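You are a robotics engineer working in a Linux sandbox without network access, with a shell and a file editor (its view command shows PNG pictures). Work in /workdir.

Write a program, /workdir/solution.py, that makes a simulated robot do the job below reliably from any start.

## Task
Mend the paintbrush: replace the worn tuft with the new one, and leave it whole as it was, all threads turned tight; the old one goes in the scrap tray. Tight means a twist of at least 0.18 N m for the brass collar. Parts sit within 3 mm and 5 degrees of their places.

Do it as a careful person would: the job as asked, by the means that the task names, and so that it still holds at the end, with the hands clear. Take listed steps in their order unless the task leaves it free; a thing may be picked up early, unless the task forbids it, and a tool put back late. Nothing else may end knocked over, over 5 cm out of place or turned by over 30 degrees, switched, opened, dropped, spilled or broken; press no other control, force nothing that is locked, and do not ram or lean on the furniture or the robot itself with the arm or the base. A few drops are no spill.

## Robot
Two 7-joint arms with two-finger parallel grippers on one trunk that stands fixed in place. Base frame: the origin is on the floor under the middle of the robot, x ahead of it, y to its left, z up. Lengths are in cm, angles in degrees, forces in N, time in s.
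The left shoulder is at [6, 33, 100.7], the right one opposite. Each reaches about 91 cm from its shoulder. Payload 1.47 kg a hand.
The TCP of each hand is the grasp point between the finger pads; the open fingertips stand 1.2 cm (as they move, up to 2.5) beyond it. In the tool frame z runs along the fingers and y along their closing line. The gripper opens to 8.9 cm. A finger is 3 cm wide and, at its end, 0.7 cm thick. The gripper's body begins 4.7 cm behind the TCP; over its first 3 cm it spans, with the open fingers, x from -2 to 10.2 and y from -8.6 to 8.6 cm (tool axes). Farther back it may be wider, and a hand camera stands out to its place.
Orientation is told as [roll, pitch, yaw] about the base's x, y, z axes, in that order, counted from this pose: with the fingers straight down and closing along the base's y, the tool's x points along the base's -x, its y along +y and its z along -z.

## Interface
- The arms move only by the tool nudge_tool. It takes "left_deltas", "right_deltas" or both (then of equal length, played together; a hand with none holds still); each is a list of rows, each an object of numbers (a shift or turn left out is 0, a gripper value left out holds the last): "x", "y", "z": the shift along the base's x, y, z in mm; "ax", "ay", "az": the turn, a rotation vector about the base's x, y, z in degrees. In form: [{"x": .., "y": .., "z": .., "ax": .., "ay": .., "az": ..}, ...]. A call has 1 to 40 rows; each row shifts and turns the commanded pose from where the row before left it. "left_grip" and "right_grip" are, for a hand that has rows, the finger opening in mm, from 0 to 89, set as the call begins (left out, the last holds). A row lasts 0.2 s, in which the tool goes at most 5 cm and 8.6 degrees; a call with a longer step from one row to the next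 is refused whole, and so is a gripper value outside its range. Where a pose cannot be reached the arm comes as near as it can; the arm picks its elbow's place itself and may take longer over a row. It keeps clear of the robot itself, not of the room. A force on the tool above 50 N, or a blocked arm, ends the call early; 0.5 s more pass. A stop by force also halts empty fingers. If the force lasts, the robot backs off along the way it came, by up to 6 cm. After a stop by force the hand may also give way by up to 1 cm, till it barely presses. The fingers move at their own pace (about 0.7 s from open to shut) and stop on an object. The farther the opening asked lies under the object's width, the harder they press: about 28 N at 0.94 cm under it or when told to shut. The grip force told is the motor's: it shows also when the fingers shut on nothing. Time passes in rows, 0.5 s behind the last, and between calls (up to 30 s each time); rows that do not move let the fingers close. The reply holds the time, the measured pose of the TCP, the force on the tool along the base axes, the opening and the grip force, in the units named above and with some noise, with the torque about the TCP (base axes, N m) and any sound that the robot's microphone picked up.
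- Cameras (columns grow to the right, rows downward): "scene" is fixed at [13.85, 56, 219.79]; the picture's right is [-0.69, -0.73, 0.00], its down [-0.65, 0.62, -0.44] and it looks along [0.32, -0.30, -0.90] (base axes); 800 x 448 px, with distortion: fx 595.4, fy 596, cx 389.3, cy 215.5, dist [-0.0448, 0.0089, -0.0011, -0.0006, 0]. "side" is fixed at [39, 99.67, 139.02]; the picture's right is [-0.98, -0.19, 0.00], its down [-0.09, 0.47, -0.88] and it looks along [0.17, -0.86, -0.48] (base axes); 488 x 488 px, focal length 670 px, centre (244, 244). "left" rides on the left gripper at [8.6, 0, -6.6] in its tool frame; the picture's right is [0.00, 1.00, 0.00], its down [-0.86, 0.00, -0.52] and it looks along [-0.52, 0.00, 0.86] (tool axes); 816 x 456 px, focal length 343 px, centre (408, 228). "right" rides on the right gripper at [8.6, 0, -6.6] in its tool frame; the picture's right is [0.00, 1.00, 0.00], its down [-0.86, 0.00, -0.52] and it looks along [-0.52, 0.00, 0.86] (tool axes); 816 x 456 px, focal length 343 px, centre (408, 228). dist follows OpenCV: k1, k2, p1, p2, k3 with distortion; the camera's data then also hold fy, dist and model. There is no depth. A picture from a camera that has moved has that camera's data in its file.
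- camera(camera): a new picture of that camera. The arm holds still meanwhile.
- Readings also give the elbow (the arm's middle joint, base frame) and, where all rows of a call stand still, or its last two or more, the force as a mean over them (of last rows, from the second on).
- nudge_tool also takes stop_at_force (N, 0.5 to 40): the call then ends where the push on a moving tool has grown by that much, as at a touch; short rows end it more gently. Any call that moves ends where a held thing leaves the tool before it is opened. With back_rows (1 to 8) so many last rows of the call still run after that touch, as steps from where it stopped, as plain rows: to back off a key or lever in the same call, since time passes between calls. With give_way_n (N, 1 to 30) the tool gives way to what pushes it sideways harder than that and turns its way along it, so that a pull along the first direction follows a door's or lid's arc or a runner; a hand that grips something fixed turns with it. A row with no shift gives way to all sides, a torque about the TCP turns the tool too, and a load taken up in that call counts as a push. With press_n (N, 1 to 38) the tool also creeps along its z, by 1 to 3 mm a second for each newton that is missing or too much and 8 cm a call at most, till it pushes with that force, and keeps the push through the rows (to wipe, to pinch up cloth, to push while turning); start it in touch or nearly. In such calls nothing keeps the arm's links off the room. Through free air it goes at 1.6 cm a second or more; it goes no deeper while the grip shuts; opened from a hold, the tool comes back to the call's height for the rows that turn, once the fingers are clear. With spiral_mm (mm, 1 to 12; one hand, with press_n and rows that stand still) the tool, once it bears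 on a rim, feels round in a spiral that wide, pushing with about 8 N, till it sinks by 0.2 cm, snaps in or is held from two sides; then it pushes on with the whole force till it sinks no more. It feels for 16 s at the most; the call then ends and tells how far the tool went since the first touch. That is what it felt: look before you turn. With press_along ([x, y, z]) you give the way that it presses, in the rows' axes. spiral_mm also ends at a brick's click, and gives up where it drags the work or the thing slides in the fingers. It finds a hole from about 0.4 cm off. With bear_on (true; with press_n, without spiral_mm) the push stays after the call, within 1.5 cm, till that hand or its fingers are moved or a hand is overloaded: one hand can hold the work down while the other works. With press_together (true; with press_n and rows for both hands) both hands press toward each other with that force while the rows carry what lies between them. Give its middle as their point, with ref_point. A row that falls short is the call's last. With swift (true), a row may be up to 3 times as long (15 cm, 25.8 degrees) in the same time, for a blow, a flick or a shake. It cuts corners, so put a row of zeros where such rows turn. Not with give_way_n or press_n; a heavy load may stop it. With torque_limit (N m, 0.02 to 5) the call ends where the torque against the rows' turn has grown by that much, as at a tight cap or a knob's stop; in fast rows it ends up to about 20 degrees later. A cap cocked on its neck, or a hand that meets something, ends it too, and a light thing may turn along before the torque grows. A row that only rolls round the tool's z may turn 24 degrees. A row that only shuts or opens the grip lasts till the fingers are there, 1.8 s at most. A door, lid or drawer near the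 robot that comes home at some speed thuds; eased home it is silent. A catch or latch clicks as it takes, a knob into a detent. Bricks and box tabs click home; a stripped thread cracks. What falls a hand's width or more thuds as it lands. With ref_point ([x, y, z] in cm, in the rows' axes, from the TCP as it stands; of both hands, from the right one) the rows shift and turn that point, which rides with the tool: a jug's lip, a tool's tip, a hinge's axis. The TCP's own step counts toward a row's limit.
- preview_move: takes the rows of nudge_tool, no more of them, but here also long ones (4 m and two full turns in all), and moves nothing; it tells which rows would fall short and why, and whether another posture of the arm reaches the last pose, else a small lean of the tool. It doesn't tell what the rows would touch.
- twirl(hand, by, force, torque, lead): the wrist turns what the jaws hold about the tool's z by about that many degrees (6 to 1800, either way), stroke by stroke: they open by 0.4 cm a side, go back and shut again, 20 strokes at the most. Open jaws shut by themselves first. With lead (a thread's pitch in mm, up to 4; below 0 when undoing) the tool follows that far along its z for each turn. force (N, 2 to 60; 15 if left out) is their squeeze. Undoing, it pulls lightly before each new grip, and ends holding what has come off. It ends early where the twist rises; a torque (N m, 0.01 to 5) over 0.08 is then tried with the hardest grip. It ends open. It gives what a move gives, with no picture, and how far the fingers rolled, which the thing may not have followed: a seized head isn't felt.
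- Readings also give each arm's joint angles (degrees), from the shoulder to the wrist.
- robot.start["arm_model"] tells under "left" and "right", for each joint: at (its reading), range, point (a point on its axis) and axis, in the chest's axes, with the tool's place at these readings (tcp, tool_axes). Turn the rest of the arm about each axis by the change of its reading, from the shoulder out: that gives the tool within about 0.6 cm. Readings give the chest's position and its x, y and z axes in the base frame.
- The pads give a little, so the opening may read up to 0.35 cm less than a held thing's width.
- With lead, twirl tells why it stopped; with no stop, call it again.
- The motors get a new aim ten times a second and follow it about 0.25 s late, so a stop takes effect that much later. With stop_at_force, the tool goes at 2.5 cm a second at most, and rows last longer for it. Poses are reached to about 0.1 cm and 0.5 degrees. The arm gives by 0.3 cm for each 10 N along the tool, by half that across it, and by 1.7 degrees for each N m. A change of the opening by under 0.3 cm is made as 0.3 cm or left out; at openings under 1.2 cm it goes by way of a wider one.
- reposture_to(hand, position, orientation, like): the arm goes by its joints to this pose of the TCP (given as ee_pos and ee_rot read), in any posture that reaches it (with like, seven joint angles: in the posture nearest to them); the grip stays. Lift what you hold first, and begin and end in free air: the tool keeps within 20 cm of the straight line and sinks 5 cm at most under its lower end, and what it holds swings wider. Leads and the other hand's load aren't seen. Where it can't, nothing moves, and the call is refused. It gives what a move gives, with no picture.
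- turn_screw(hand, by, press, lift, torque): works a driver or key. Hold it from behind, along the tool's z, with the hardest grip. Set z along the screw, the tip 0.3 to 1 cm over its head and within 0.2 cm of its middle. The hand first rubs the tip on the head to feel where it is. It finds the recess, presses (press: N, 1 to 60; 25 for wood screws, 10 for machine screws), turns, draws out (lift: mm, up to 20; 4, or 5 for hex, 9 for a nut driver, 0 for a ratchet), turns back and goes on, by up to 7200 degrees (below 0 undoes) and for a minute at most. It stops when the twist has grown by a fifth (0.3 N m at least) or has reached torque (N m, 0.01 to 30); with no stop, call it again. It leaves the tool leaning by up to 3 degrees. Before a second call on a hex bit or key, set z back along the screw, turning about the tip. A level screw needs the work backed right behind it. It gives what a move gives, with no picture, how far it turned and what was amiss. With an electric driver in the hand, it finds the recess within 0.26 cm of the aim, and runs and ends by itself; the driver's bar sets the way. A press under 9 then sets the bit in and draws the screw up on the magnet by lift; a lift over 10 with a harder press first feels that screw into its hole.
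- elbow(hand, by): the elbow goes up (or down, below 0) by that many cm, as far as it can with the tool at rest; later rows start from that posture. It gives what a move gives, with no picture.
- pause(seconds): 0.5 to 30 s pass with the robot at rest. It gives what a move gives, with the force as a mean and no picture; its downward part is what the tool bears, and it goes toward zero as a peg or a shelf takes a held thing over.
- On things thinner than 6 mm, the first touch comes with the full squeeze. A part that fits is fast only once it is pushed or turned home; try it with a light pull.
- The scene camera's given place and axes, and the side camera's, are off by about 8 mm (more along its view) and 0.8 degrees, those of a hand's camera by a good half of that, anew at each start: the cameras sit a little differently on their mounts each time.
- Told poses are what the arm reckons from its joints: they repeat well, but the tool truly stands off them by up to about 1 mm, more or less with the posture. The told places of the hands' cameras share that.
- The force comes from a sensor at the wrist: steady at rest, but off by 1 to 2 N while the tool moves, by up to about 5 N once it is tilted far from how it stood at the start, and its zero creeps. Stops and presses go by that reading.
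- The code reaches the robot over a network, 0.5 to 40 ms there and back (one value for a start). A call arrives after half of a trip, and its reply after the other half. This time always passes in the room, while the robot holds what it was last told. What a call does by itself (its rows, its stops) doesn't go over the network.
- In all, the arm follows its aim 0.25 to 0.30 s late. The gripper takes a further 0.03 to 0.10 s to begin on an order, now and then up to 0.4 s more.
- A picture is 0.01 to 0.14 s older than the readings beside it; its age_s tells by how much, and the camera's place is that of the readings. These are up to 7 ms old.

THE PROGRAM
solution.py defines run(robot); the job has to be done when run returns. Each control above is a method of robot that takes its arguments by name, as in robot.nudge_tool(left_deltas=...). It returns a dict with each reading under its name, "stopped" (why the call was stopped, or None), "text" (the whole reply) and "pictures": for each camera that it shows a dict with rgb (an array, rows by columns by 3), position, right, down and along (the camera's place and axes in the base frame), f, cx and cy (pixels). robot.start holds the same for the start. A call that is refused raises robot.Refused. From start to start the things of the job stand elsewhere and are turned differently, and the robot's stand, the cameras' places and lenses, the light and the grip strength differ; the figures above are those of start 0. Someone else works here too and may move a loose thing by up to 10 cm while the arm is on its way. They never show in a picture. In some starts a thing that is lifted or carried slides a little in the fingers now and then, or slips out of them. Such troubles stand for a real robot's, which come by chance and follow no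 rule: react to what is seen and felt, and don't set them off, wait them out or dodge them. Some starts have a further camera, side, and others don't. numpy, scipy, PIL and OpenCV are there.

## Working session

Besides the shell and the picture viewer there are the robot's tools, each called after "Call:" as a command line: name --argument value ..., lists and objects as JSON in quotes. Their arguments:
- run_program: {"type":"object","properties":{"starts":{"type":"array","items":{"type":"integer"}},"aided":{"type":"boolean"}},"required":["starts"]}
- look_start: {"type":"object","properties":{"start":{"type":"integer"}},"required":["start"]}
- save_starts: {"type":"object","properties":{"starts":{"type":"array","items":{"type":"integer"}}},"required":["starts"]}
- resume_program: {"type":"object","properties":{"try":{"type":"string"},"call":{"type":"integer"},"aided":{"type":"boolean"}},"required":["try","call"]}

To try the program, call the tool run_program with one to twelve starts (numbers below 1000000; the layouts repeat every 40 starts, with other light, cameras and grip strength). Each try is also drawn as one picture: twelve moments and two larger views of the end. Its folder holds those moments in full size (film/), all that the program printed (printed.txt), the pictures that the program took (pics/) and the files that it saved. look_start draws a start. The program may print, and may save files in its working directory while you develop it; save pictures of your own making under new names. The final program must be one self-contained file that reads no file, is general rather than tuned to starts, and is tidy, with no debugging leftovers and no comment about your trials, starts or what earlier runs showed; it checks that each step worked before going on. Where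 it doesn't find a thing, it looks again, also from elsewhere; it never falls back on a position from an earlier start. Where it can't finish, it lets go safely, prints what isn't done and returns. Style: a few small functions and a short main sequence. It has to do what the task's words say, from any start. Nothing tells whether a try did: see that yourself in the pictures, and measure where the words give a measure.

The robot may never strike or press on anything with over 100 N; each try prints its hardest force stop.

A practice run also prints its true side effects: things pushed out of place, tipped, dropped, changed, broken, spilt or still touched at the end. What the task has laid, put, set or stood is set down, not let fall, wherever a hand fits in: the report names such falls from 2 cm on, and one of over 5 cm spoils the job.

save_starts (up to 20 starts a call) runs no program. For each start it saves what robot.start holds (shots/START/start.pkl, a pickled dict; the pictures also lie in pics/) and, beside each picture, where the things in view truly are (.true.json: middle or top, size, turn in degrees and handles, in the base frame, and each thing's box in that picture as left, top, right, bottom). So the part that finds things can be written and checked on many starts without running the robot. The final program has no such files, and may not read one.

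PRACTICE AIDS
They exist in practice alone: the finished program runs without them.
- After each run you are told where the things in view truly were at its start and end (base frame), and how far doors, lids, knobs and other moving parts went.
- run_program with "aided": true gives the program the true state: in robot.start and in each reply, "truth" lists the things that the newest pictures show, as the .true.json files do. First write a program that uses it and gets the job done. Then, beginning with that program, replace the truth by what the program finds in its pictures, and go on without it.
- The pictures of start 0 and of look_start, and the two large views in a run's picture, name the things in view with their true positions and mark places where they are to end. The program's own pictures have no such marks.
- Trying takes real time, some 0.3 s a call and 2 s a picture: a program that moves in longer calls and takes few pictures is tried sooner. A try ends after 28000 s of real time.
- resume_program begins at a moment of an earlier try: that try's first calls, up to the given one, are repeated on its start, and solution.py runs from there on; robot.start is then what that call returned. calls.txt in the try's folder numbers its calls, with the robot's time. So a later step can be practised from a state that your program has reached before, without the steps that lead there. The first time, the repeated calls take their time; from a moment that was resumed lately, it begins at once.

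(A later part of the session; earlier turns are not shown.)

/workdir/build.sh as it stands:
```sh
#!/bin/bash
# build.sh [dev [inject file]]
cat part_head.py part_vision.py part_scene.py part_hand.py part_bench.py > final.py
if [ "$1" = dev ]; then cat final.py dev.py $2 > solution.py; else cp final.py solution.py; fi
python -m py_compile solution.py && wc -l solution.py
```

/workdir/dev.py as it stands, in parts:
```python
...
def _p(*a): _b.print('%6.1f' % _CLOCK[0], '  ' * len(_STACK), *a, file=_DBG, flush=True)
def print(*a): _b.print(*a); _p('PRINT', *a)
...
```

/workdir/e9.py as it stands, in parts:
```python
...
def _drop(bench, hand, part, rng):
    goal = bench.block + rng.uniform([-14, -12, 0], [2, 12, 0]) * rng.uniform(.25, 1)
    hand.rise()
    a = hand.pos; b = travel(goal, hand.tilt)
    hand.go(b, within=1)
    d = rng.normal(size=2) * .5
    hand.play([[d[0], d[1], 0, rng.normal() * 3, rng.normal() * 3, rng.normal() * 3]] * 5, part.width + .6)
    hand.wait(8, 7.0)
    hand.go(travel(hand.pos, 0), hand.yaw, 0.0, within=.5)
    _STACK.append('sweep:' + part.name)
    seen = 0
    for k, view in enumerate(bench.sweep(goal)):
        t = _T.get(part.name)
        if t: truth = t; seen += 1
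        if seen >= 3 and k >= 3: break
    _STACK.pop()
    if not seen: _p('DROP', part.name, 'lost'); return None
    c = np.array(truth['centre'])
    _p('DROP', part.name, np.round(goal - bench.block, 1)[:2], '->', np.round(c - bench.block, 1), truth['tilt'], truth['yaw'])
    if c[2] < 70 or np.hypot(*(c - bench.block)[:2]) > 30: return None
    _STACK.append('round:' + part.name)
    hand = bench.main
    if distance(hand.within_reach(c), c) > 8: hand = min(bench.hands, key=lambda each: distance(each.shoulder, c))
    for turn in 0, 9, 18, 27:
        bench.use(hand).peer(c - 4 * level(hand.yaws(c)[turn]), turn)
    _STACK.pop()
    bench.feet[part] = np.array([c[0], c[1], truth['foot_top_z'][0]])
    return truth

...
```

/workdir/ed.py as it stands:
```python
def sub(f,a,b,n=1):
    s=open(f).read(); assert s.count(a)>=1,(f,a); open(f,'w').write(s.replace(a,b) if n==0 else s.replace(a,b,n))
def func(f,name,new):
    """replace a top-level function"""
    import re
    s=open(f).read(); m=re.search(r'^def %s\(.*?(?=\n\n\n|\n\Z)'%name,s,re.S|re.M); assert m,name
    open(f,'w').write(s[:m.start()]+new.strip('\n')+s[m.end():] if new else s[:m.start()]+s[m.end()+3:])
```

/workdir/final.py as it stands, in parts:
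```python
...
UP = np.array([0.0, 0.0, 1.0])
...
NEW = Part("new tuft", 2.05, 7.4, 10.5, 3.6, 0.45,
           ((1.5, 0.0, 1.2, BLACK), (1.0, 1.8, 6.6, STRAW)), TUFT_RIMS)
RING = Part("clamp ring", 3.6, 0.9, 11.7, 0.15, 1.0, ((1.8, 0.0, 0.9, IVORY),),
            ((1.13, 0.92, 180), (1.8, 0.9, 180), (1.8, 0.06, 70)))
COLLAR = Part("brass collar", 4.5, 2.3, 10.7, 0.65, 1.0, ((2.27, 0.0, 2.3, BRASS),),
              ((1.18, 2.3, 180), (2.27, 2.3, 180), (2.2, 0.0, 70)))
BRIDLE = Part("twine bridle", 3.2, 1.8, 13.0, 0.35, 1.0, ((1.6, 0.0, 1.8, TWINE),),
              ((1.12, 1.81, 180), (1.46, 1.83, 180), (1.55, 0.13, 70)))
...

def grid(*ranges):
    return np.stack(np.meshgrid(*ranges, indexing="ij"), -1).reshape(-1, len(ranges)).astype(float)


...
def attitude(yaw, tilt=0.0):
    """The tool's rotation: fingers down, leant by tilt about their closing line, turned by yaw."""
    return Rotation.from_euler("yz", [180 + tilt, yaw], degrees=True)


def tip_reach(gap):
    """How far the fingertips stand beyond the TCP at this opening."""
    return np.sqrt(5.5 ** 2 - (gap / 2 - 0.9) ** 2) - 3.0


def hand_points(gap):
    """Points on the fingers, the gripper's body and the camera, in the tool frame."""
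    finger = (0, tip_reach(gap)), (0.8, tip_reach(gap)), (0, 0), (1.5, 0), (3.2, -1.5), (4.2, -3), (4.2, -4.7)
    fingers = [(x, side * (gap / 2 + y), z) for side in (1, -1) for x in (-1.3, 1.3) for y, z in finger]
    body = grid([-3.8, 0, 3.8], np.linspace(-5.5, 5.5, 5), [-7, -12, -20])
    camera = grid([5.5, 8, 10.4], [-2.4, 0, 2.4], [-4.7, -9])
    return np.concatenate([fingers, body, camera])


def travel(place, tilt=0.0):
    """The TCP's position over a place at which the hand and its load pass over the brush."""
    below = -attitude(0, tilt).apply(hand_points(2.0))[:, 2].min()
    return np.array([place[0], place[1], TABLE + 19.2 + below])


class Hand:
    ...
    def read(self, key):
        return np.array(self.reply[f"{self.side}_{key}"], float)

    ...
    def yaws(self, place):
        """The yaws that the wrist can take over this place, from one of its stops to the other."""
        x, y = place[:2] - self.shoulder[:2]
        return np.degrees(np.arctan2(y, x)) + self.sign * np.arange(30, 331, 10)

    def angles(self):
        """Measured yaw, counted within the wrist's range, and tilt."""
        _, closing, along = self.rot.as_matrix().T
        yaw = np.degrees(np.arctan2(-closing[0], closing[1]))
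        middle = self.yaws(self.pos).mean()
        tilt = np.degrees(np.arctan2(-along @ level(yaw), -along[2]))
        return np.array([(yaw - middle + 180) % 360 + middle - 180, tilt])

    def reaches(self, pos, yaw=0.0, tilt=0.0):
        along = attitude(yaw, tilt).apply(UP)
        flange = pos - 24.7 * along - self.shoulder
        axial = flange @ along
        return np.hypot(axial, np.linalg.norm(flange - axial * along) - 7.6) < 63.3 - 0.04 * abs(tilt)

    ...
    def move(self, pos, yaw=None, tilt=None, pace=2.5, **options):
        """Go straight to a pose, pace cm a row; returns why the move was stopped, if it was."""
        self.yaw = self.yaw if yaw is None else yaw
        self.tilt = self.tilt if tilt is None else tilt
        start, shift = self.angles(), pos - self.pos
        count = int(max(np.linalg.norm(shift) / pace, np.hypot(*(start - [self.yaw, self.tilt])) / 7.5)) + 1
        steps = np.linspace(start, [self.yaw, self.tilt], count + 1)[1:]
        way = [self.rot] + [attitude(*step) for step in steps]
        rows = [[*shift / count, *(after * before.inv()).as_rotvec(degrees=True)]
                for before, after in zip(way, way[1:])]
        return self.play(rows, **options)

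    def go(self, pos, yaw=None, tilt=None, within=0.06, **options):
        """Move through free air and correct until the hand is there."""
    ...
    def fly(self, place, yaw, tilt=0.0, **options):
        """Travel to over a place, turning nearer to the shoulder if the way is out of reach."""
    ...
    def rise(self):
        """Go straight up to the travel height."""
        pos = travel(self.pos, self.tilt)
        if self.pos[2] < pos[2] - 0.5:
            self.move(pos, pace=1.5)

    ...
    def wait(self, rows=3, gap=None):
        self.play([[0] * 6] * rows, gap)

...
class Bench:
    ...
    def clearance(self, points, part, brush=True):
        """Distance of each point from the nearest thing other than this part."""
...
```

Call:
run_program --starts '[300,301,302,303,304,305,306,307,308,309]' --aided true

```text
start 300: the program ran to its end; ended at 37 s after 24 calls; force stops 0; side effects: none; picture: runs/030_start300/film.png
truly, at the start (base frame, cm): new tuft middle [56.6, -20.4, 77.7], turned 69.0 degrees; twine bridle middle [60.0, 1.0, 87.9], turned -90.0 degrees; brass collar middle [60.0, 1.0, 85.8], turned -90.0 degrees; worn tuft middle [60.0, 1.0, 88.2], turned -90.0 degrees; scrap tray top [53.0, 18.3, 74.4], turned -107.0 degrees; scrap tray middle [53.0, 18.3, 75.3], turned -107.0 degrees; paintbrush handle middle [60.0, 1.0, 79.9], turned -90.0 degrees; madder red t-shirt middle [48.2, 50.4, 76.6], its own corners (two of the hem, then the upper outer ends) [[50.0, 49.6, 74.1], [46.6, 55.5, 74.1], [44.4, 59.1, 74.5], [54.8, 43.1, 74.1]], the middle of its top edge [48.2, 61.9, 74.1], 24% lying open
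truly, at the end (base frame, cm): new tuft middle [56.6, -20.4, 77.7], turned 69.0 degrees; twine bridle middle [87.4, 30.1, 75.6], turned -153.0 degrees; brass collar middle [60.0, 1.0, 85.8], turned -90.0 degrees; worn tuft middle [60.0, 1.0, 88.2], turned -90.0 degrees; scrap tray top [53.0, 18.3, 74.4], turned -107.0 degrees; paintbrush handle middle [60.0, 1.0, 79.9], turned -90.0 degrees; paintbrush leaflet middle [80.8, -8.1, 87.3], turned -89.0 degrees; scrap tray middle [53.0, 18.3, 75.3], turned -107.0 degrees; brush stock middle [51.1, -43.0, 75.1], turned -90.0 degrees; locking peg middle [64.1, -45.1, 76.5], turned -90.0 degrees; short cane middle [68.7, -49.2, 77.8], turned -90.0 degrees; short cane middle [68.7, -45.1, 77.8], turned -90.0 degrees; locking peg middle [64.1, -36.9, 76.5], turned -90.0 degrees; short cane middle [68.7, -41.0, 77.8], turned -90.0 degrees; short cane middle [68.7, -36.9, 77.8], turned -90.0 degrees; short cane middle [68.7, -32.8, 77.8], turned -90.0 degrees
CRASH Refused: row 1 steps farther than a row can; nothing moved

start 301: the program ran to its end; ended at 39 s after 24 calls; force stops 0; side effects: mop bridle on the floor; picture: runs/030_start301/film.png
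truly, at the start (base frame, cm): new tuft middle [60.0, -9.5, 77.7], turned 74.0 degrees; twine bridle middle [60.0, 1.0, 87.9], turned -90.0 degrees; brass collar middle [60.0, 1.0, 85.8], turned -90.0 degrees; worn tuft middle [60.0, 1.0, 88.2], turned -90.0 degrees; scrap tray top [50.8, 18.3, 74.4], turned -109.0 degrees; scrap tray middle [50.8, 18.3, 75.3], turned -109.0 degrees; paintbrush handle middle [60.0, 1.0, 79.9], turned -90.0 degrees
truly, at the end (base frame, cm): new tuft middle [60.0, -9.5, 77.7], turned 74.0 degrees; twine bridle middle [76.7, -116.8, 1.6], turned 118.0 degrees; brass collar middle [60.0, 1.0, 85.8], turned -90.0 degrees; worn tuft middle [60.0, 1.0, 88.2], turned -90.0 degrees; scrap tray top [50.8, 18.3, 74.4], turned -109.0 degrees; paintbrush handle middle [60.0, 1.0, 79.9], turned -90.0 degrees; scrap tray middle [50.8, 18.3, 75.3], turned -109.0 degrees; brush stock middle [51.1, -43.0, 75.1], turned -90.0 degrees; locking peg middle [64.1, -45.1, 76.5], turned -90.0 degrees; paintbrush leaflet middle [81.7, 2.2, 87.3], turned -84.0 degrees; short cane middle [68.7, -49.2, 77.8], turned -90.0 degrees; short cane middle [68.7, -45.1, 77.8], turned -90.0 degrees; locking peg middle [64.1, -36.9, 76.5], turned -90.0 degrees; short cane middle [68.7, -41.0, 77.8], turned -90.0 degrees; short cane middle [68.7, -36.9, 77.8], turned -90.0 degrees; short cane middle [68.7, -32.8, 77.8], turned -90.0 degrees
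CRASH Refused: row 1 steps farther than a row can; nothing moved

start 302: the program ran to its end; ended at 37 s after 25 calls; force stops 0; side effects: none; picture: runs/030_start302/film.png
truly, at the start (base frame, cm): new tuft middle [57.8, -25.0, 77.7], turned 107.0 degrees; twine bridle middle [60.0, 1.0, 87.9], turned -90.0 degrees; brass collar middle [60.0, 1.0, 85.8], turned -90.0 degrees; worn tuft middle [60.0, 1.0, 88.2], turned -90.0 degrees; scrap tray top [57.1, 18.1, 74.4], turned -114.0 degrees; paintbrush handle middle [60.0, 1.0, 79.9], turned -90.0 degrees; scrap tray middle [57.1, 18.1, 75.3], turned -114.0 degrees
truly, at the end (base frame, cm): new tuft middle [57.8, -25.0, 77.7], turned 107.0 degrees; twine bridle middle [59.0, 11.9, 77.5], turned -92.0 degrees; brass collar middle [60.0, 1.0, 85.8], turned -90.0 degrees; worn tuft middle [60.0, 1.0, 88.2], turned -90.0 degrees; scrap tray top [57.1, 18.1, 74.4], turned -114.0 degrees; paintbrush handle middle [60.0, 1.0, 79.9], turned -90.0 degrees; scrap tray middle [57.1, 18.1, 75.3], turned -114.0 degrees; paintbrush leaflet middle [81.6, 4.6, 87.3], turned -88.0 degrees; brush stock middle [51.1, -43.0, 75.1], turned -90.0 degrees; locking peg middle [64.1, -45.1, 76.5], turned -90.0 degrees; short cane middle [68.7, -49.2, 77.8], turned -90.0 degrees; short cane middle [68.7, -45.1, 77.8], turned -90.0 degrees; locking peg middle [64.1, -36.9, 76.5], turned -90.0 degrees; short cane middle [68.7, -41.0, 77.8], turned -90.0 degrees; short cane middle [68.7, -36.9, 77.8], turned -90.0 degrees; short cane middle [68.7, -32.8, 77.8], turned -90.0 degrees
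CRASH Refused: row 1 steps farther than a row can; nothing moved

start 303: the program ran to its end; ended at 40 s after 24 calls; force stops 0; side effects: none; picture: runs/030_start303/film.png
truly, at the start (base frame, cm): new tuft middle [63.9, -18.7, 77.7], turned 132.0 degrees; twine bridle middle [60.0, -9.0, 87.9], turned -90.0 degrees; brass collar middle [60.0, -9.0, 85.8], turned -90.0 degrees; worn tuft middle [60.0, -9.0, 88.2], turned -90.0 degrees; scrap tray top [62.7, 8.9, 74.4], turned -69.0 degrees; paintbrush handle middle [60.0, -9.0, 79.9], turned -90.0 degrees; scrap tray middle [62.7, 8.9, 75.3], turned -69.0 degrees; locking peg middle [64.1, -46.9, 76.5], turned -90.0 degrees; short cane middle [68.7, -42.8, 77.8], turned -90.0 degrees; brush stock middle [51.1, -53.0, 75.1], turned -90.0 degrees; madder red t-shirt middle [48.2, 40.4, 76.6], its own corners (two of the hem, then the upper outer ends) [[50.0, 39.7, 74.1], [46.6, 45.5, 74.1], [44.4, 49.1, 74.5], [54.8, 33.1, 74.1]], the middle of its top edge [48.2, 51.9, 74.1], 24% lying open
truly, at the end (base frame, cm): new tuft middle [63.9, -18.7, 77.7], turned 132.0 degrees; clamp ring middle [60.0, -9.0, 86.1], turned -90.0 degrees; twine bridle middle [46.5, -20.0, 74.9], turned -59.0 degrees; brass collar middle [60.0, -9.0, 85.8], turned -90.0 degrees; worn tuft middle [60.0, -9.0, 88.2], turned -90.0 degrees; scrap tray top [62.7, 8.9, 74.4], turned -69.0 degrees; paintbrush handle middle [60.0, -9.0, 79.9], turned -90.0 degrees; paintbrush leaflet middle [84.1, -11.6, 87.3], turned -91.0 degrees; madder red t-shirt middle [48.2, 40.4, 76.6], its own corners (two of the hem, then the upper outer ends) [[50.0, 39.7, 74.1], [46.6, 45.5, 74.1], [44.4, 49.1, 74.5],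 [54.8, 33.1, 74.1]], the middle of its top edge [48.2, 51.9, 74.1], 24% lying open; short cane middle [68.7, -42.8, 77.8], turned -90.0 degrees; scrap tray middle [62.7, 8.9, 75.3], turned -69.0 degrees; locking peg middle [64.1, -46.9, 76.5], turned -90.0 degrees; short cane middle [68.7, -46.9, 77.8], turned -90.0 degrees; short cane middle [68.7, -51.0, 77.8], turned -90.0 degrees; brush stock middle [51.1, -53.0, 75.1], turned -90.0 degrees; locking peg middle [64.1, -55.1, 76.5], turned -90.0 degrees
CRASH Refused: row 1 steps farther than a row can; nothing moved

start 304: the program ran to its end; ended at 99 s after 60 calls; force stops 0; side effects: none; picture: runs/030_start304/film.png
truly, at the start (base frame, cm): new tuft middle [56.7, -11.6, 77.7], turned -70.0 degrees; twine bridle middle [60.0, 1.0, 87.9], turned -90.0 degrees; brass collar middle [60.0, 1.0, 85.8], turned -90.0 degrees; worn tuft middle [60.0, 1.0, 88.2], turned -90.0 degrees; scrap tray top [55.3, 13.8, 74.4], turned -59.0 degrees; scrap tray middle [55.3, 13.8, 75.3], turned -59.0 degrees; paintbrush handle middle [60.0, 1.0, 79.9], turned -90.0 degrees
truly, at the end (base frame, cm): new tuft middle [56.7, -11.6, 77.7], turned -70.0 degrees; twine bridle middle [41.4, -6.2, 74.9], turned -178.0 degrees; brass collar middle [60.0, 1.0, 85.8], turned -90.0 degrees; worn tuft middle [60.0, 1.0, 88.2], turned -90.0 degrees; scrap tray top [55.3, 13.8, 74.4], turned -59.0 degrees; paintbrush handle middle [60.0, 1.0, 79.9], turned -90.0 degrees; scrap tray middle [55.3, 13.8, 75.3], turned -59.0 degrees; brush stock middle [51.1, -43.0, 75.1], turned -90.0 degrees; locking peg middle [64.1, -45.1, 76.5], turned -90.0 degrees; paintbrush leaflet middle [82.7, 0.5, 87.3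], turned -93.0 degrees; short cane middle [68.7, -49.2, 77.8], turned -90.0 degrees; short cane middle [68.7, -45.1, 77.8], turned -90.0 degrees; locking peg middle [64.1, -36.9, 76.5], turned -90.0 degrees; short cane middle [68.7, -41.0, 77.8], turned -90.0 degrees; short cane middle [68.7, -36.9, 77.8], turned -90.0 degrees; short cane middle [68.7, -32.8, 77.8], turned -90.0 degrees
CRASH Refused: row 1 steps farther than a row can; nothing moved

start 305: the program ran to its end; ended at 40 s after 24 calls; force stops 0; side effects: mop bridle on the floor; picture: runs/030_start305/film.png
truly, at the start (base frame, cm): new tuft middle [57.4, 14.3, 77.7], turned -30.0 degrees; twine bridle middle [65.0, 11.0, 87.9], turned -90.0 degrees; brass collar middle [65.0, 11.0, 85.8], turned -90.0 degrees; worn tuft middle [65.0, 11.0, 88.2], turned -90.0 degrees; scrap tray top [57.9, 28.0, 74.4], turned -105.0 degrees; scrap tray middle [57.9, 28.0, 75.3], turned -105.0 degrees; paintbrush handle middle [65.0, 11.0, 79.9], turned -90.0 degrees
truly, at the end (base frame, cm): new tuft middle [57.4, 14.3, 77.7], turned -30.0 degrees; twine bridle middle [28.5, -9.9, 0.9], turned -140.0 degrees; brass collar middle [65.0, 11.0, 85.8], turned -90.0 degrees; worn tuft middle [65.0, 11.0, 88.2], turned -90.0 degrees; scrap tray top [57.9, 28.0, 74.4], turned -105.0 degrees; paintbrush handle middle [65.0, 11.0, 79.9], turned -90.0 degrees; paintbrush leaflet middle [84.4, 9.4, 87.3], turned -88.0 degrees; short cane middle [73.7, -22.8, 77.8], turned -90.0 degrees; scrap tray middle [57.9, 28.0, 75.3], turned -105.0 degrees; brush stock middle [56.1, -33.0, 75.1], turned -90.0 degrees; brush yoke middle [57.0, -68.0, 74.5], turned -87.0 degrees; locking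 peg middle [69.1, -35.1, 76.5], turned -90.0 degrees; short cane middle [73.7, -26.9, 77.8], turned -90.0 degrees; short cane middle [73.7, -39.2, 77.8], turned -90.0 degrees; short cane middle [73.7, -35.1, 77.8], turned -90.0 degrees; short cane middle [73.7, -31.0, 77.8], turned -90.0 degrees
CRASH Refused: row 1 steps farther than a row can; nothing moved

start 306: the program ran to its end; ended at 37 s after 23 calls; force stops 0; side effects: mop bridle on the floor; picture: runs/030_start306/film.png
truly, at the start (base frame, cm): new tuft middle [50.9, -8.0, 77.7], turned 85.0 degrees; twine bridle middle [65.0, -9.0, 87.9], turned -90.0 degrees; brass collar middle [65.0, -9.0, 85.8], turned -90.0 degrees; worn tuft middle [65.0, -9.0, 88.2], turned -90.0 degrees; scrap tray top [56.5, 6.4, 74.4], turned -76.0 degrees; paintbrush handle middle [65.0, -9.0, 79.9], turned -90.0 degrees
truly, at the end (base frame, cm): new tuft middle [50.9, -8.0, 77.7], turned 85.0 degrees; clamp ring middle [65.0, -9.0, 86.1], turned -90.0 degrees; twine bridle middle [-53.4, -118.0, 1.6], turned 155.0 degrees; brass collar middle [65.0, -9.0, 85.8], turned -90.0 degrees; worn tuft middle [65.0, -9.0, 88.2], turned -90.0 degrees; scrap tray top [56.5, 6.4, 74.4], turned -76.0 degrees; paintbrush handle middle [65.0, -9.0, 79.9], turned -90.0 degrees; madder red t-shirt middle [53.2, 40.4, 76.6], its own corners (two of the hem, then the upper outer ends) [[55.0, 39.7, 74.1], [51.6, 45.5, 74.1], [49.4, 49.1, 74.5], [59.8, 33.1, 74.1]], the middle of its top edge [53.2, 51.9, 74.1], 24% lying open; scrap tray middle [56.5, 6.4, 75.3], turned -76.0 degrees; paintbrush leaflet middle [86.4, -6.3, 87.3], turned -89.0 degrees; short cane middle [73.7, -42.8, 77.8],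 turned -90.0 degrees; locking peg middle [69.1, -46.9, 76.5], turned -90.0 degrees; short cane middle [73.7, -46.9, 77.8], turned -90.0 degrees; brush stock middle [56.1, -53.0, 75.1], turned -90.0 degrees; short cane middle [73.7, -51.0, 77.8], turned -90.0 degrees; locking peg middle [69.1, -55.1, 76.5], turned -90.0 degrees
CRASH Refused: row 1 steps farther than a row can; nothing moved

start 307: the program ran to its end; ended at 38 s after 25 calls; force stops 0; side effects: none; picture: runs/030_start307/film.png
truly, at the start (base frame, cm): new tuft middle [49.3, -1.0, 77.7], turned -90.0 degrees; twine bridle middle [60.0, 6.0, 87.9], turned -90.0 degrees; brass collar middle [60.0, 6.0, 85.8], turned -90.0 degrees; worn tuft middle [60.0, 6.0, 88.2], turned -90.0 degrees; scrap tray top [53.0, 22.7, 74.4], turned -76.0 degrees; paintbrush handle middle [60.0, 6.0, 79.9], turned -90.0 degrees; scrap tray middle [53.0, 22.7, 75.3], turned -76.0 degrees
truly, at the end (base frame, cm): new tuft middle [49.3, -1.0, 77.7], turned -90.0 degrees; twine bridle middle [59.7, 14.8, 75.6], turned 13.0 degrees; brass collar middle [60.0, 6.0, 85.8], turned -90.0 degrees; worn tuft middle [60.0, 6.0, 88.2], turned -90.0 degrees; scrap tray top [53.0, 22.7, 74.4], turned -76.0 degrees; paintbrush handle middle [60.0, 6.0, 79.9], turned -90.0 degrees; scrap tray middle [53.0, 22.7, 75.3], turned -76.0 degrees; paintbrush leaflet middle [82.8, 4.6, 87.3], turned -85.0 degrees; brush stock middle [51.1, -38.0, 75.1], turned -90.0 degrees; locking peg middle [64.1, -40.1, 76.5], turned -90.0 degrees; short cane middle [68.7, -44.2, 77.8], turned -90.0 degrees; short cane middle [68.7, -40.1, 77.8], turned -90.0 degrees; locking peg middle [64.1, -31.9, 76.5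], turned -90.0 degrees; short cane middle [68.7, -36.0, 77.8], turned -90.0 degrees; short cane middle [68.7, -31.9, 77.8], turned -90.0 degrees; brush yoke middle [52.0, -73.0, 74.5], turned -87.0 degrees
CRASH Refused: row 1 steps farther than a row can; nothing moved

start 308: the program ran to its end; ended at 34 s after 22 calls; force stops 0; side effects: mop bridle is still touched; picture: runs/030_start308/film.png
truly, at the start (base frame, cm): new tuft middle [57.4, -14.1, 77.7], turned -7.0 degrees; twine bridle middle [60.0, 1.0, 87.9], turned -90.0 degrees; brass collar middle [60.0, 1.0, 85.8], turned -90.0 degrees; worn tuft middle [60.0, 1.0, 88.2], turned -90.0 degrees; scrap tray top [50.3, 16.9, 74.4], turned -106.0 degrees; scrap tray middle [50.3, 16.9, 75.3], turned -106.0 degrees; paintbrush handle middle [60.0, 1.0, 79.9], turned -90.0 degrees; madder red t-shirt middle [48.2, 50.4, 76.6], its own corners (two of the hem, then the upper outer ends) [[50.0, 49.7, 74.1], [46.6, 55.5, 74.1], [44.4, 59.1, 74.5], [54.8, 43.1, 74.1]], the middle of its top edge [48.1, 61.9, 74.1], 24% lying open
truly, at the end (base frame, cm): new tuft middle [57.4, -14.1, 77.7], turned -7.0 degrees; twine bridle middle [56.5, 8.0, 93.6], turned -90.0 degrees; brass collar middle [60.0, 1.0, 85.8], turned -90.0 degrees; worn tuft middle [60.0, 1.0, 88.2], turned -90.0 degrees; paintbrush handle middle [60.0, 1.0, 79.9], turned -90.0 degrees; scrap tray middle [50.3, 16.9, 75.3], turned -106.0 degrees; brush stock middle [51.1, -43.0, 75.1], turned -90.0 degrees; locking peg middle [64.1, -45.1, 76.5], turned -90.0 degrees; short cane middle [68.7, -49.2, 77.8], turned -90.0 degrees; short cane middle [68.7, -45.1, 77.8], turned -90.0 degrees; locking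 peg middle [64.1, -36.9, 76.5], turned -90.0 degrees; short cane middle [68.7, -41.0, 77.8], turned -90.0 degrees; paintbrush leaflet middle [84.1, -5.9, 87.3], turned -92.0 degrees; short cane middle [68.7, -36.9, 77.8], turned -90.0 degrees; short cane middle [68.7, -32.8, 77.8], turned -90.0 degrees; brush yoke middle [52.0, -78.0, 74.5], turned -87.0 degrees
CRASH Refused: row 1 steps farther than a row can; nothing moved

start 309: the program ran to its end; ended at 99 s after 59 calls; force stops 0; side effects: none; picture: runs/030_start309/film.png
truly, at the start (base frame, cm): new tuft middle [62.6, -20.5, 77.7], turned 159.0 degrees; twine bridle middle [60.0, 6.0, 87.9], turned -90.0 degrees; brass collar middle [60.0, 6.0, 85.8], turned -90.0 degrees; worn tuft middle [60.0, 6.0, 88.2], turned -90.0 degrees; scrap tray top [56.4, 21.0, 74.4], turned -103.0 degrees; paintbrush handle middle [60.0, 6.0, 79.9], turned -90.0 degrees; scrap tray middle [56.4, 21.0, 75.3], turned -103.0 degrees
truly, at the end (base frame, cm): new tuft middle [62.6, -20.5, 77.7], turned 159.0 degrees; twine bridle middle [56.2, 20.6, 75.3], turned -135.0 degrees; brass collar middle [60.0, 6.0, 85.8], turned -90.0 degrees; worn tuft middle [60.0, 6.0, 88.2], turned -90.0 degrees; scrap tray top [56.4, 21.0, 74.4], turned -103.0 degrees; paintbrush handle middle [60.0, 6.0, 79.9], turned -90.0 degrees; scrap tray middle [56.4, 21.0, 75.3], turned -103.0 degrees; brush stock middle [51.1, -38.0, 75.1], turned -90.0 degrees; locking peg middle [64.1, -40.1, 76.5], turned -90.0 degrees; short cane middle [68.7, -44.2, 77.8], turned -90.0 degrees; short cane middle [68.7, -40.1, 77.8], turned -90.0 degrees; paintbrush leaflet middle [83.0, 9.9, 87.3], turned -94.0 degrees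; locking peg middle [64.1, -31.9, 76.5], turned -90.0 degrees; short cane middle [68.7, -36.0, 77.8], turned -90.0 degrees; short cane middle [68.7, -31.9, 77.8], turned -90.0 degrees; brush yoke middle [52.0, -73.0, 74.5], turned -87.0 degrees
CRASH Refused: row 1 steps farther than a row can; nothing moved
```

```bash
cd /workdir && mkdir -p old028 && cp part_*.py old028/ && python - <<'E'
from ed import *
sub('part_hand.py','''        start, shift = self.angles(), pos - self.pos
        count = int(max(np.linalg.norm(shift) / pace, np.hypot(*(start - [self.yaw, self.tilt])) / 7.5)) + 1
        steps = np.linspace(start, [self.yaw, self.tilt], count + 1)[1:]
        way = [self.rot] + [attitude(*step) for step in steps]
''','''        start, end, shift = self.angles(), np.array([self.yaw, self.tilt]), pos - self.pos
        askew = (self.rot * attitude(*start).inv()).as_rotvec(degrees=True)
        turn = np.linalg.norm(end - start) + np.linalg.norm(askew)
        count = int(max(np.linalg.norm(shift) / pace, turn / 7.5)) + 1
        way = [Rotation.from_rotvec(left * askew, degrees=True) * attitude(*end + left * (start - end))
               for left in np.linspace(1, 0, count + 1)]
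''')
sub('part_hand.py','''    """Points on the fingers, the gripper's body and the camera, in the tool frame."""''','''    """Points on the fingers, the gripper's body, the camera and the wrist, in the tool frame."""''')
sub('part_hand.py','''    return np.concatenate([fingers, body, camera])''','''    wrist = grid(*[np.linspace(-9, 9, 5)] * 2, [-27, -34])
    return np.concatenate([fingers, body, camera, wrist])''')
func('part_bench.py','tcp_for','''
def tcp_for(part, foot, yaw=0.0, tilt=0.0, axis=UP):
    """Where the TCP is when it grips the part, with the fingers just clear of what that rests on."""
    turn = attitude(yaw, tilt)
    tcp = foot + (part.tips + 1.0) * axis - (tip_reach(part.width) - 1.0) * turn.apply(UP)
    lowest = tcp[2] + turn.apply(hand_points(part.width))[:, 2].min()
    return tcp + max(foot[2] - resting(part, axis) + 0.15 - lowest, 0.0) * UP
''')
sub('part_head.py','''def grid(*ranges):''','''def resting(part, axis):
    """Height of the part's foot over what it rests on, when its axis points this way."""
    return max(radius * np.hypot(*axis[:2]) - height * axis[2]
               for radius, bottom, top, _ in part.bodies for height in (bottom, top))


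def grid(*ranges):''')
E
python - <<'E'
import os; os.system('cd /workdir && ./build.sh')
exec(open('/workdir/final.py').read())
for p in RING,COLLAR,BRIDLE,NEW:
    print(p.name,[round(float(tcp_for(p,np.zeros(3),0,t)[2]-((p.tips+1)+(tip_reach(p.width)-1)*np.cos(np.radians(t)))),2) for t in (0,12,24,-12,-24,-30,45,60)])
for t in (-30,-24,0,24,45,60): print(t, travel([0,0],t), attitude(0,t).apply(hand_points(2.0))[:,2].argmin())
E
```

```text
897 solution.py
clamp ring [0.0, 0.25, 0.44, 0.25, 0.44, 0.52, 0.63, 0.63]
brass collar [0.0, 0.0, 0.0, 0.0, 0.0, 0.02, 0.13, 0.13]
twine bridle [0.0, 0.05, 0.24, 0.05, 0.24, 0.32, 0.43, 0.43]
new tuft [0.0, 0.0, 0.0, 0.0, 0.0, 0.0, 0.0, 0.0]
-30 [ 0.          0.         96.01427615] 7
-24 [ 0.          0.         96.01179072] 7
0 [ 0.          0.         95.69909083] 0
24 [ 0.          0.         96.01179072] 0
45 [ 0.          0.         95.88636289] 0
60 [ 0.          0.         95.57537844] 0
```

```bash
cd /workdir && python - <<'E'
from ed import *
s=open('e9.py').read()
a=s.index('    goal = bench.block'); b=s.index("    hand.go(travel(hand.pos, 0)")
s=s[:a]+'''    hand.rise()
    tilt = 60.0 if part is not RING else 0.0
    for _ in range(200):
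        goal = bench.block + rng.uniform([-15, -16, 0], [8, 16, 0]) * rng.uniform(.45, 1)
        if bench.clearance(goal[None], part)[0] < 2.5: continue
        ok = []
        for yaw in hand.yaws(goal)[3:-3]:
            tcp = tcp_for(part, goal, yaw, tilt)
            if hand.reaches(tcp, yaw, tilt) and hand.reaches(travel(tcp, tilt), yaw, tilt) and bench.clearance(tcp + attitude(yaw, tilt).apply(hand_points(part.width + 2)), part).min() > .5: ok.append(yaw)
        if ok: break
    yaw = rng.choice(ok); tcp = tcp_for(part, goal, yaw, tilt)
    _p('PLACE', hand.side, np.round(goal, 1), 'yaw', round(yaw), 'rel', round(yaw - hand.yaws(goal)[0]) + 30 * hand.sign)
    hand.fly(tcp, yaw, tilt)
    hand.go(tcp + rng.uniform(1.5, 4) * UP, yaw, tilt + (12 if part in (COLLAR, BRIDLE) else 0), within=.3, pace=1.5)
    _p('AT', hand.read('joint angles'), hand.angles())
    hand.wait(5, part.width + 2.0)
    hand.rise()
'''+s[b:]
open('e9.py','w').write(s)
E
./build.sh dev e9.py
```

```text
1036 solution.py
```

Call:
run_program --starts '[300,301,303]' --aided true

```text
start 300: the program ran to its end; ended at 505 s after 248 calls; force stops 0; side effects: none; picture: runs/031_start300/film.png
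truly, at the start (base frame, cm): new tuft middle [56.6, -20.4, 77.7], turned 69.0 degrees; twine bridle middle [60.0, 1.0, 87.9], turned -90.0 degrees; brass collar middle [60.0, 1.0, 85.8], turned -90.0 degrees; worn tuft middle [60.0, 1.0, 88.2], turned -90.0 degrees; scrap tray top [53.0, 18.3, 74.4], turned -107.0 degrees; scrap tray middle [53.0, 18.3, 75.3], turned -107.0 degrees; paintbrush handle middle [60.0, 1.0, 79.9], turned -90.0 degrees; madder red t-shirt middle [48.2, 50.4, 76.6], its own corners (two of the hem, then the upper outer ends) [[50.0, 49.6, 74.1], [46.6, 55.5, 74.1], [44.4, 59.1, 74.5], [54.8, 43.1, 74.1]], the middle of its top edge [48.2, 61.9, 74.1], 24% lying open
truly, at the end (base frame, cm): new tuft middle [56.6, -20.4, 77.7], turned 69.0 degrees; clamp ring middle [48.5, 1.3, 74.4], turned 166.0 degrees; twine bridle middle [56.6, -10.8, 74.9], turned 109.0 degrees; brass collar middle [44.0, 7.4, 75.1], turned -54.0 degrees; worn tuft middle [59.4, -6.0, 75.2], turned 84.0 degrees; scrap tray top [53.0, 18.3, 74.4], turned -107.0 degrees; paintbrush handle middle [60.0, 1.0, 79.9], turned -89.0 degrees; paintbrush leaflet middle [80.8, -8.1, 87.3], turned -89.0 degrees; brush stock middle [51.1, -43.0, 75.1], turned -90.0 degrees; locking peg middle [64.1, -45.1, 76.5], turned -90.0 degrees; short cane middle [68.7, -49.2, 77.8], turned -90.0 degrees; short cane middle [68.7, -45.1, 77.8], turned -90.0 degrees; locking peg middle [64.1, -36.9, 76.5], turned -90.0 degrees; scrap tray middle [53.0, 18.3, 75.3], turned -107.0 degrees; short cane middle [68.7, -41.0, 77.8], turned -90.0 degrees; short cane middle [68.7, -36.9, 77.8], turned -90.0 degrees

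start 301: the program ran to its end; ended at 505 s after 265 calls; force stops 0; side effects: none; picture: runs/031_start301/film.png
truly, at the start (base frame, cm): new tuft middle [60.0, -9.5, 77.7], turned 74.0 degrees; twine bridle middle [60.0, 1.0, 87.9], turned -90.0 degrees; brass collar middle [60.0, 1.0, 85.8], turned -90.0 degrees; worn tuft middle [60.0, 1.0, 88.2], turned -90.0 degrees; scrap tray top [50.8, 18.3, 74.4], turned -109.0 degrees; scrap tray middle [50.8, 18.3, 75.3], turned -109.0 degrees; paintbrush handle middle [60.0, 1.0, 79.9], turned -90.0 degrees
truly, at the end (base frame, cm): new tuft middle [54.5, -3.9, 75.2], turned -110.0 degrees; clamp ring middle [51.4, -8.5, 74.4], turned -48.0 degrees; twine bridle middle [17.3, -10.8, 6.1], turned -112.0 degrees; brass collar middle [54.1, 10.4, 75.1], turned 169.0 degrees; worn tuft middle [57.3, -16.3, 75.2], turned -135.0 degrees; scrap tray top [50.3, 20.7, 74.4], turned -102.0 degrees; paintbrush handle middle [60.0, 1.0, 79.9], turned -90.0 degrees; brush stock middle [51.1, -43.0, 75.1], turned -90.0 degrees; paintbrush leaflet middle [81.7, 2.2, 87.3], turned -84.0 degrees; scrap tray middle [50.3, 20.7, 75.3], turned -102.0 degrees; locking peg middle [64.1, -45.1, 76.5], turned -90.0 degrees; short cane middle [68.7, -49.2, 77.8], turned -90.0 degrees; short cane middle [68.7, -45.1, 77.8], turned -90.0 degrees; locking peg middle [64.1, -36.9, 76.5], turned -90.0 degrees; short cane middle [68.7, -41.0, 77.8], turned -90.0 degrees; short cane middle [68.7, -36.9, 77.8], turned -90.0 degrees

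start 303: the program ran to its end; ended at 457 s after 244 calls; force stops 0; side effects: mop knot worn was dropped, not set down; picture: runs/031_start303/film.png
truly, at the start (base frame, cm): new tuft middle [63.9, -18.7, 77.7], turned 132.0 degrees; twine bridle middle [60.0, -9.0, 87.9], turned -90.0 degrees; brass collar middle [60.0, -9.0, 85.8], turned -90.0 degrees; worn tuft middle [60.0, -9.0, 88.2], turned -90.0 degrees; scrap tray top [62.7, 8.9, 74.4], turned -69.0 degrees; paintbrush handle middle [60.0, -9.0, 79.9], turned -90.0 degrees; scrap tray middle [62.7, 8.9, 75.3], turned -69.0 degrees; locking peg middle [64.1, -46.9, 76.5], turned -90.0 degrees; short cane middle [68.7, -42.8, 77.8], turned -90.0 degrees; brush stock middle [51.1, -53.0, 75.1], turned -90.0 degrees; madder red t-shirt middle [48.2, 40.4, 76.6], its own corners (two of the hem, then the upper outer ends) [[50.0, 39.7, 74.1], [46.6, 45.5, 74.1], [44.4, 49.1, 74.5], [54.8, 33.1, 74.1]], the middle of its top edge [48.2, 51.9, 74.1], 24% lying open
truly, at the end (base frame, cm): new tuft middle [63.9, -18.7, 77.7], turned 132.0 degrees; clamp ring middle [51.9, -7.2, 74.4], turned -111.0 degrees; twine bridle middle [54.3, -21.1, 74.9], turned -165.0 degrees; brass collar middle [50.2, -16.7, 76.3], turned -149.0 degrees; worn tuft middle [69.1, -0.1, 75.2], turned 134.0 degrees; scrap tray top [62.7, 8.9, 74.4], turned -69.0 degrees; paintbrush handle middle [60.0, -9.0, 79.9], turned -89.0 degrees; scrap tray middle [62.7, 8.9, 75.3], turned -69.0 degrees; paintbrush leaflet middle [84.1, -11.6, 87.3], turned -91.0 degrees; madder red t-shirt middle [48.2, 40.4, 76.6], its own corners (two of the hem, then the upper outer ends) [[50.0, 39.7, 74.1], [46.6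, 45.5, 74.1], [44.4, 49.1, 74.5], [54.8, 33.1, 74.1]], the middle of its top edge [48.2, 51.9, 74.1], 24% lying open
```

```bash
cd /workdir && grep -hE "DROP|PLACE| AT |TEXT|Error" runs/031*/debug.txt | cut -c1-200
```

```text
  34.2  PLACE left [51.6  0.3 74. ] yaw 234 rel 270
  45.8  AT [ 89.5  66.3 -43.4  84.6 -26.7  73.2 126.1] [234.01436094  72.20024996]
  72.3  DROP twine bridle [-8.4 -0.7] -> [-11.4  -4.3   0.9] 180 124.0
 113.2  PLACE left [50.1 -0.6 74. ] yaw 243 rel 280
 124.3  AT [ 72.7  64.7 -20.3  69.9 -39.3  92.2 134.1] [242.09499721  71.80002842]
 150.8  DROP twine bridle [-9.9 -1.7] -> [-12.   -5.7   0.9] 0 -78.0
 190.2  PLACE left [59.1 -8.8 74. ] yaw 202 rel 240
 200.7  AT [106.5 100.5 -77.1  90.5  24.9  34.6  85.8] [201.83034266  71.70102887]
 245.8  DROP twine bridle [-0.9 -9.8] -> [ -3.4 -11.8   0.9] 180 109.0
 359.8  PLACE left [48.5  9.  74. ] yaw 201 rel 230
 366.9  AT [130.8  83.5 -67.2 142.9   7.9   6.6  98.8] [200.17579834  72.10069836]
 392.1  DROP brass collar [-11.5   8. ] -> [-16.    6.4   1.1] 180 -54.0
 422.1  PLACE left [48.5  1.2 74. ] yaw 253 rel 290
 434.1  AT [ 89.2  45.5 -59.6 110.9  49.7  53.9  77.9] [ 2.53400698e+02 -2.00002437e-01]
 459.2  DROP clamp ring [-11.5   0.2] -> [-11.5   0.3   0.4] 0 166.0
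 488.0  PLACE left [55.7 -6.5 74. ] yaw 221 rel 260
 499.5  DROP setback worn tuft the left hand doesn't reach [54.7 -7.4 82.3]
  34.6  PLACE left [54.3 -4.8 74. ] yaw 192 rel 230
  44.3  AT [122.3 102.1 -72.7 114.6  46.1  17.6  66.1] [192.05213843  72.20277727]
  69.4  DROP twine bridle [-5.8 -5.8] -> [-10.4  -7.7   0.9] 180 124.0
 108.3  PLACE left [52.2 -5.7 74. ] yaw 190 rel 230
 119.8  AT [124.   93.9 -70.5 119.3  29.   12.1  77.7] [189.88547857  72.10025141]
 121.5  TEXT ['heard: thud'] [51.03, -5.89, 80.36] [124.0, 93.9, -70.5, 119.3, 29.0, 12.1, 77.6]
 144.7  DROP twine bridle [-7.8 -6.7] -> [-42.8 -11.8 -67.9] 90 -112.0
 239.1  PLACE left [53.6  7.1 74. ] yaw 101 rel 130
 246.2  AT [  44.8   41.3  -41.6  126.5  112.5   88.7 -151.8] [101.55740185  72.30223655]
 268.6  DROP brass collar [-6.6  6.1] -> [-6.1  9.4  1.1] 180 169.0
 298.3  PLACE left [52.4 -8.1 74. ] yaw 49 rel 90
 304.5  AT [  68.3   46.3  -35.5   87.6   30.5   55.9 -107.7] [ 4.85000000e+01 -7.02860312e-15]
 324.3  DROP clamp ring [-7.7 -9.1] -> [-7.8 -9.   0.4] 0 -42.0
 354.4  PLACE left [ 62.5 -14.7  74. ] yaw 140 rel 180
 369.8  AT [ 61.2  56.9 -32.9 101.9 -19.6 -38.   40.4] [139.94019179  60.00042511]
 413.6  DROP worn tuft [  2.4 -15.7] -> [ -2.9 -17.3   1.2] 96 -135.0
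 458.2  PLACE left [53. -0. 74.] yaw 155 rel 190
 465.4  AT [  3.5  52.   45.7 135.2  26.2 -69.  -37.1] [155.1128786   60.60004632]
 491.0  DROP new tuft [-7.2 -1. ] -> [-5.7 -4.9  1.2] 96 -110.0
  36.2  PLACE right [51.7 -0.2 74. ] yaw -214 rel -250
  46.5  AT [ 83.6  47.4 -28.7 105.6 -61.3  61.8 141.6] [-214.19510566   72.0000281 ]
  72.4  DROP twine bridle [-8.3  8.8] -> [-12.1  11.2   0.9] 180 51.0
 114.7  PLACE right [ 59.5 -19.3  74. ] yaw -166 rel -180
 126.2  AT [-27.4  64.8  43.  139.2  -4.  -79.9 -41.6] [-165.49515945   72.10002793]
 150.7  DROP twine bridle [ -0.5 -10.3] -> [ -4.4 -10.9   0.9] 0 -46.0
 185.5  PLACE right [ 54.7 -16.6  74. ] yaw -91 rel -110
 196.6  AT [ 106.4  -91.5 -109.9  119.1  -20.2   39.1  -94.1] [-91.46460109  71.7014004 ]
 219.0  DROP twine bridle [-5.3 -7.6] -> [ -5.7 -12.1   0.9] 180 -165.0
 328.5  PLACE right [ 50.4 -16.5  74. ] yaw -60 rel -80
 336.2  AT [ 121.6  -94.4 -105.5   94.9  -22.1   78.5 -102. ] [-59.53034266  71.70102887]
 357.8  DROP brass collar [-9.6 -7.5] -> [-9.7 -7.7  2.3] 90 -149.0
 390.1  PLACE right [51.8 -7.  74. ] yaw -30 rel -60
 396.6  AT [ 149.   -55.4 -106.9  110.3  -60.2   65.   -82. ] [-30.80017453   0.1000003 ]
 415.8  DROP clamp ring [-8.1  1.9] -> [-8.   1.8  0.4] 0 -111.0
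 445.2  PLACE right [64.  -0.2 74. ] yaw -230 rel -260
 455.0  DROP setback worn tuft the right hand doesn't reach [63.1  0.8 95.6]
 456.9  TEXT ['heard: thud'] [62.92, 0.12, 95.7] [175.1, -73.9, -88.2, 92.6, -125.1, 114.4, 107.5]
```

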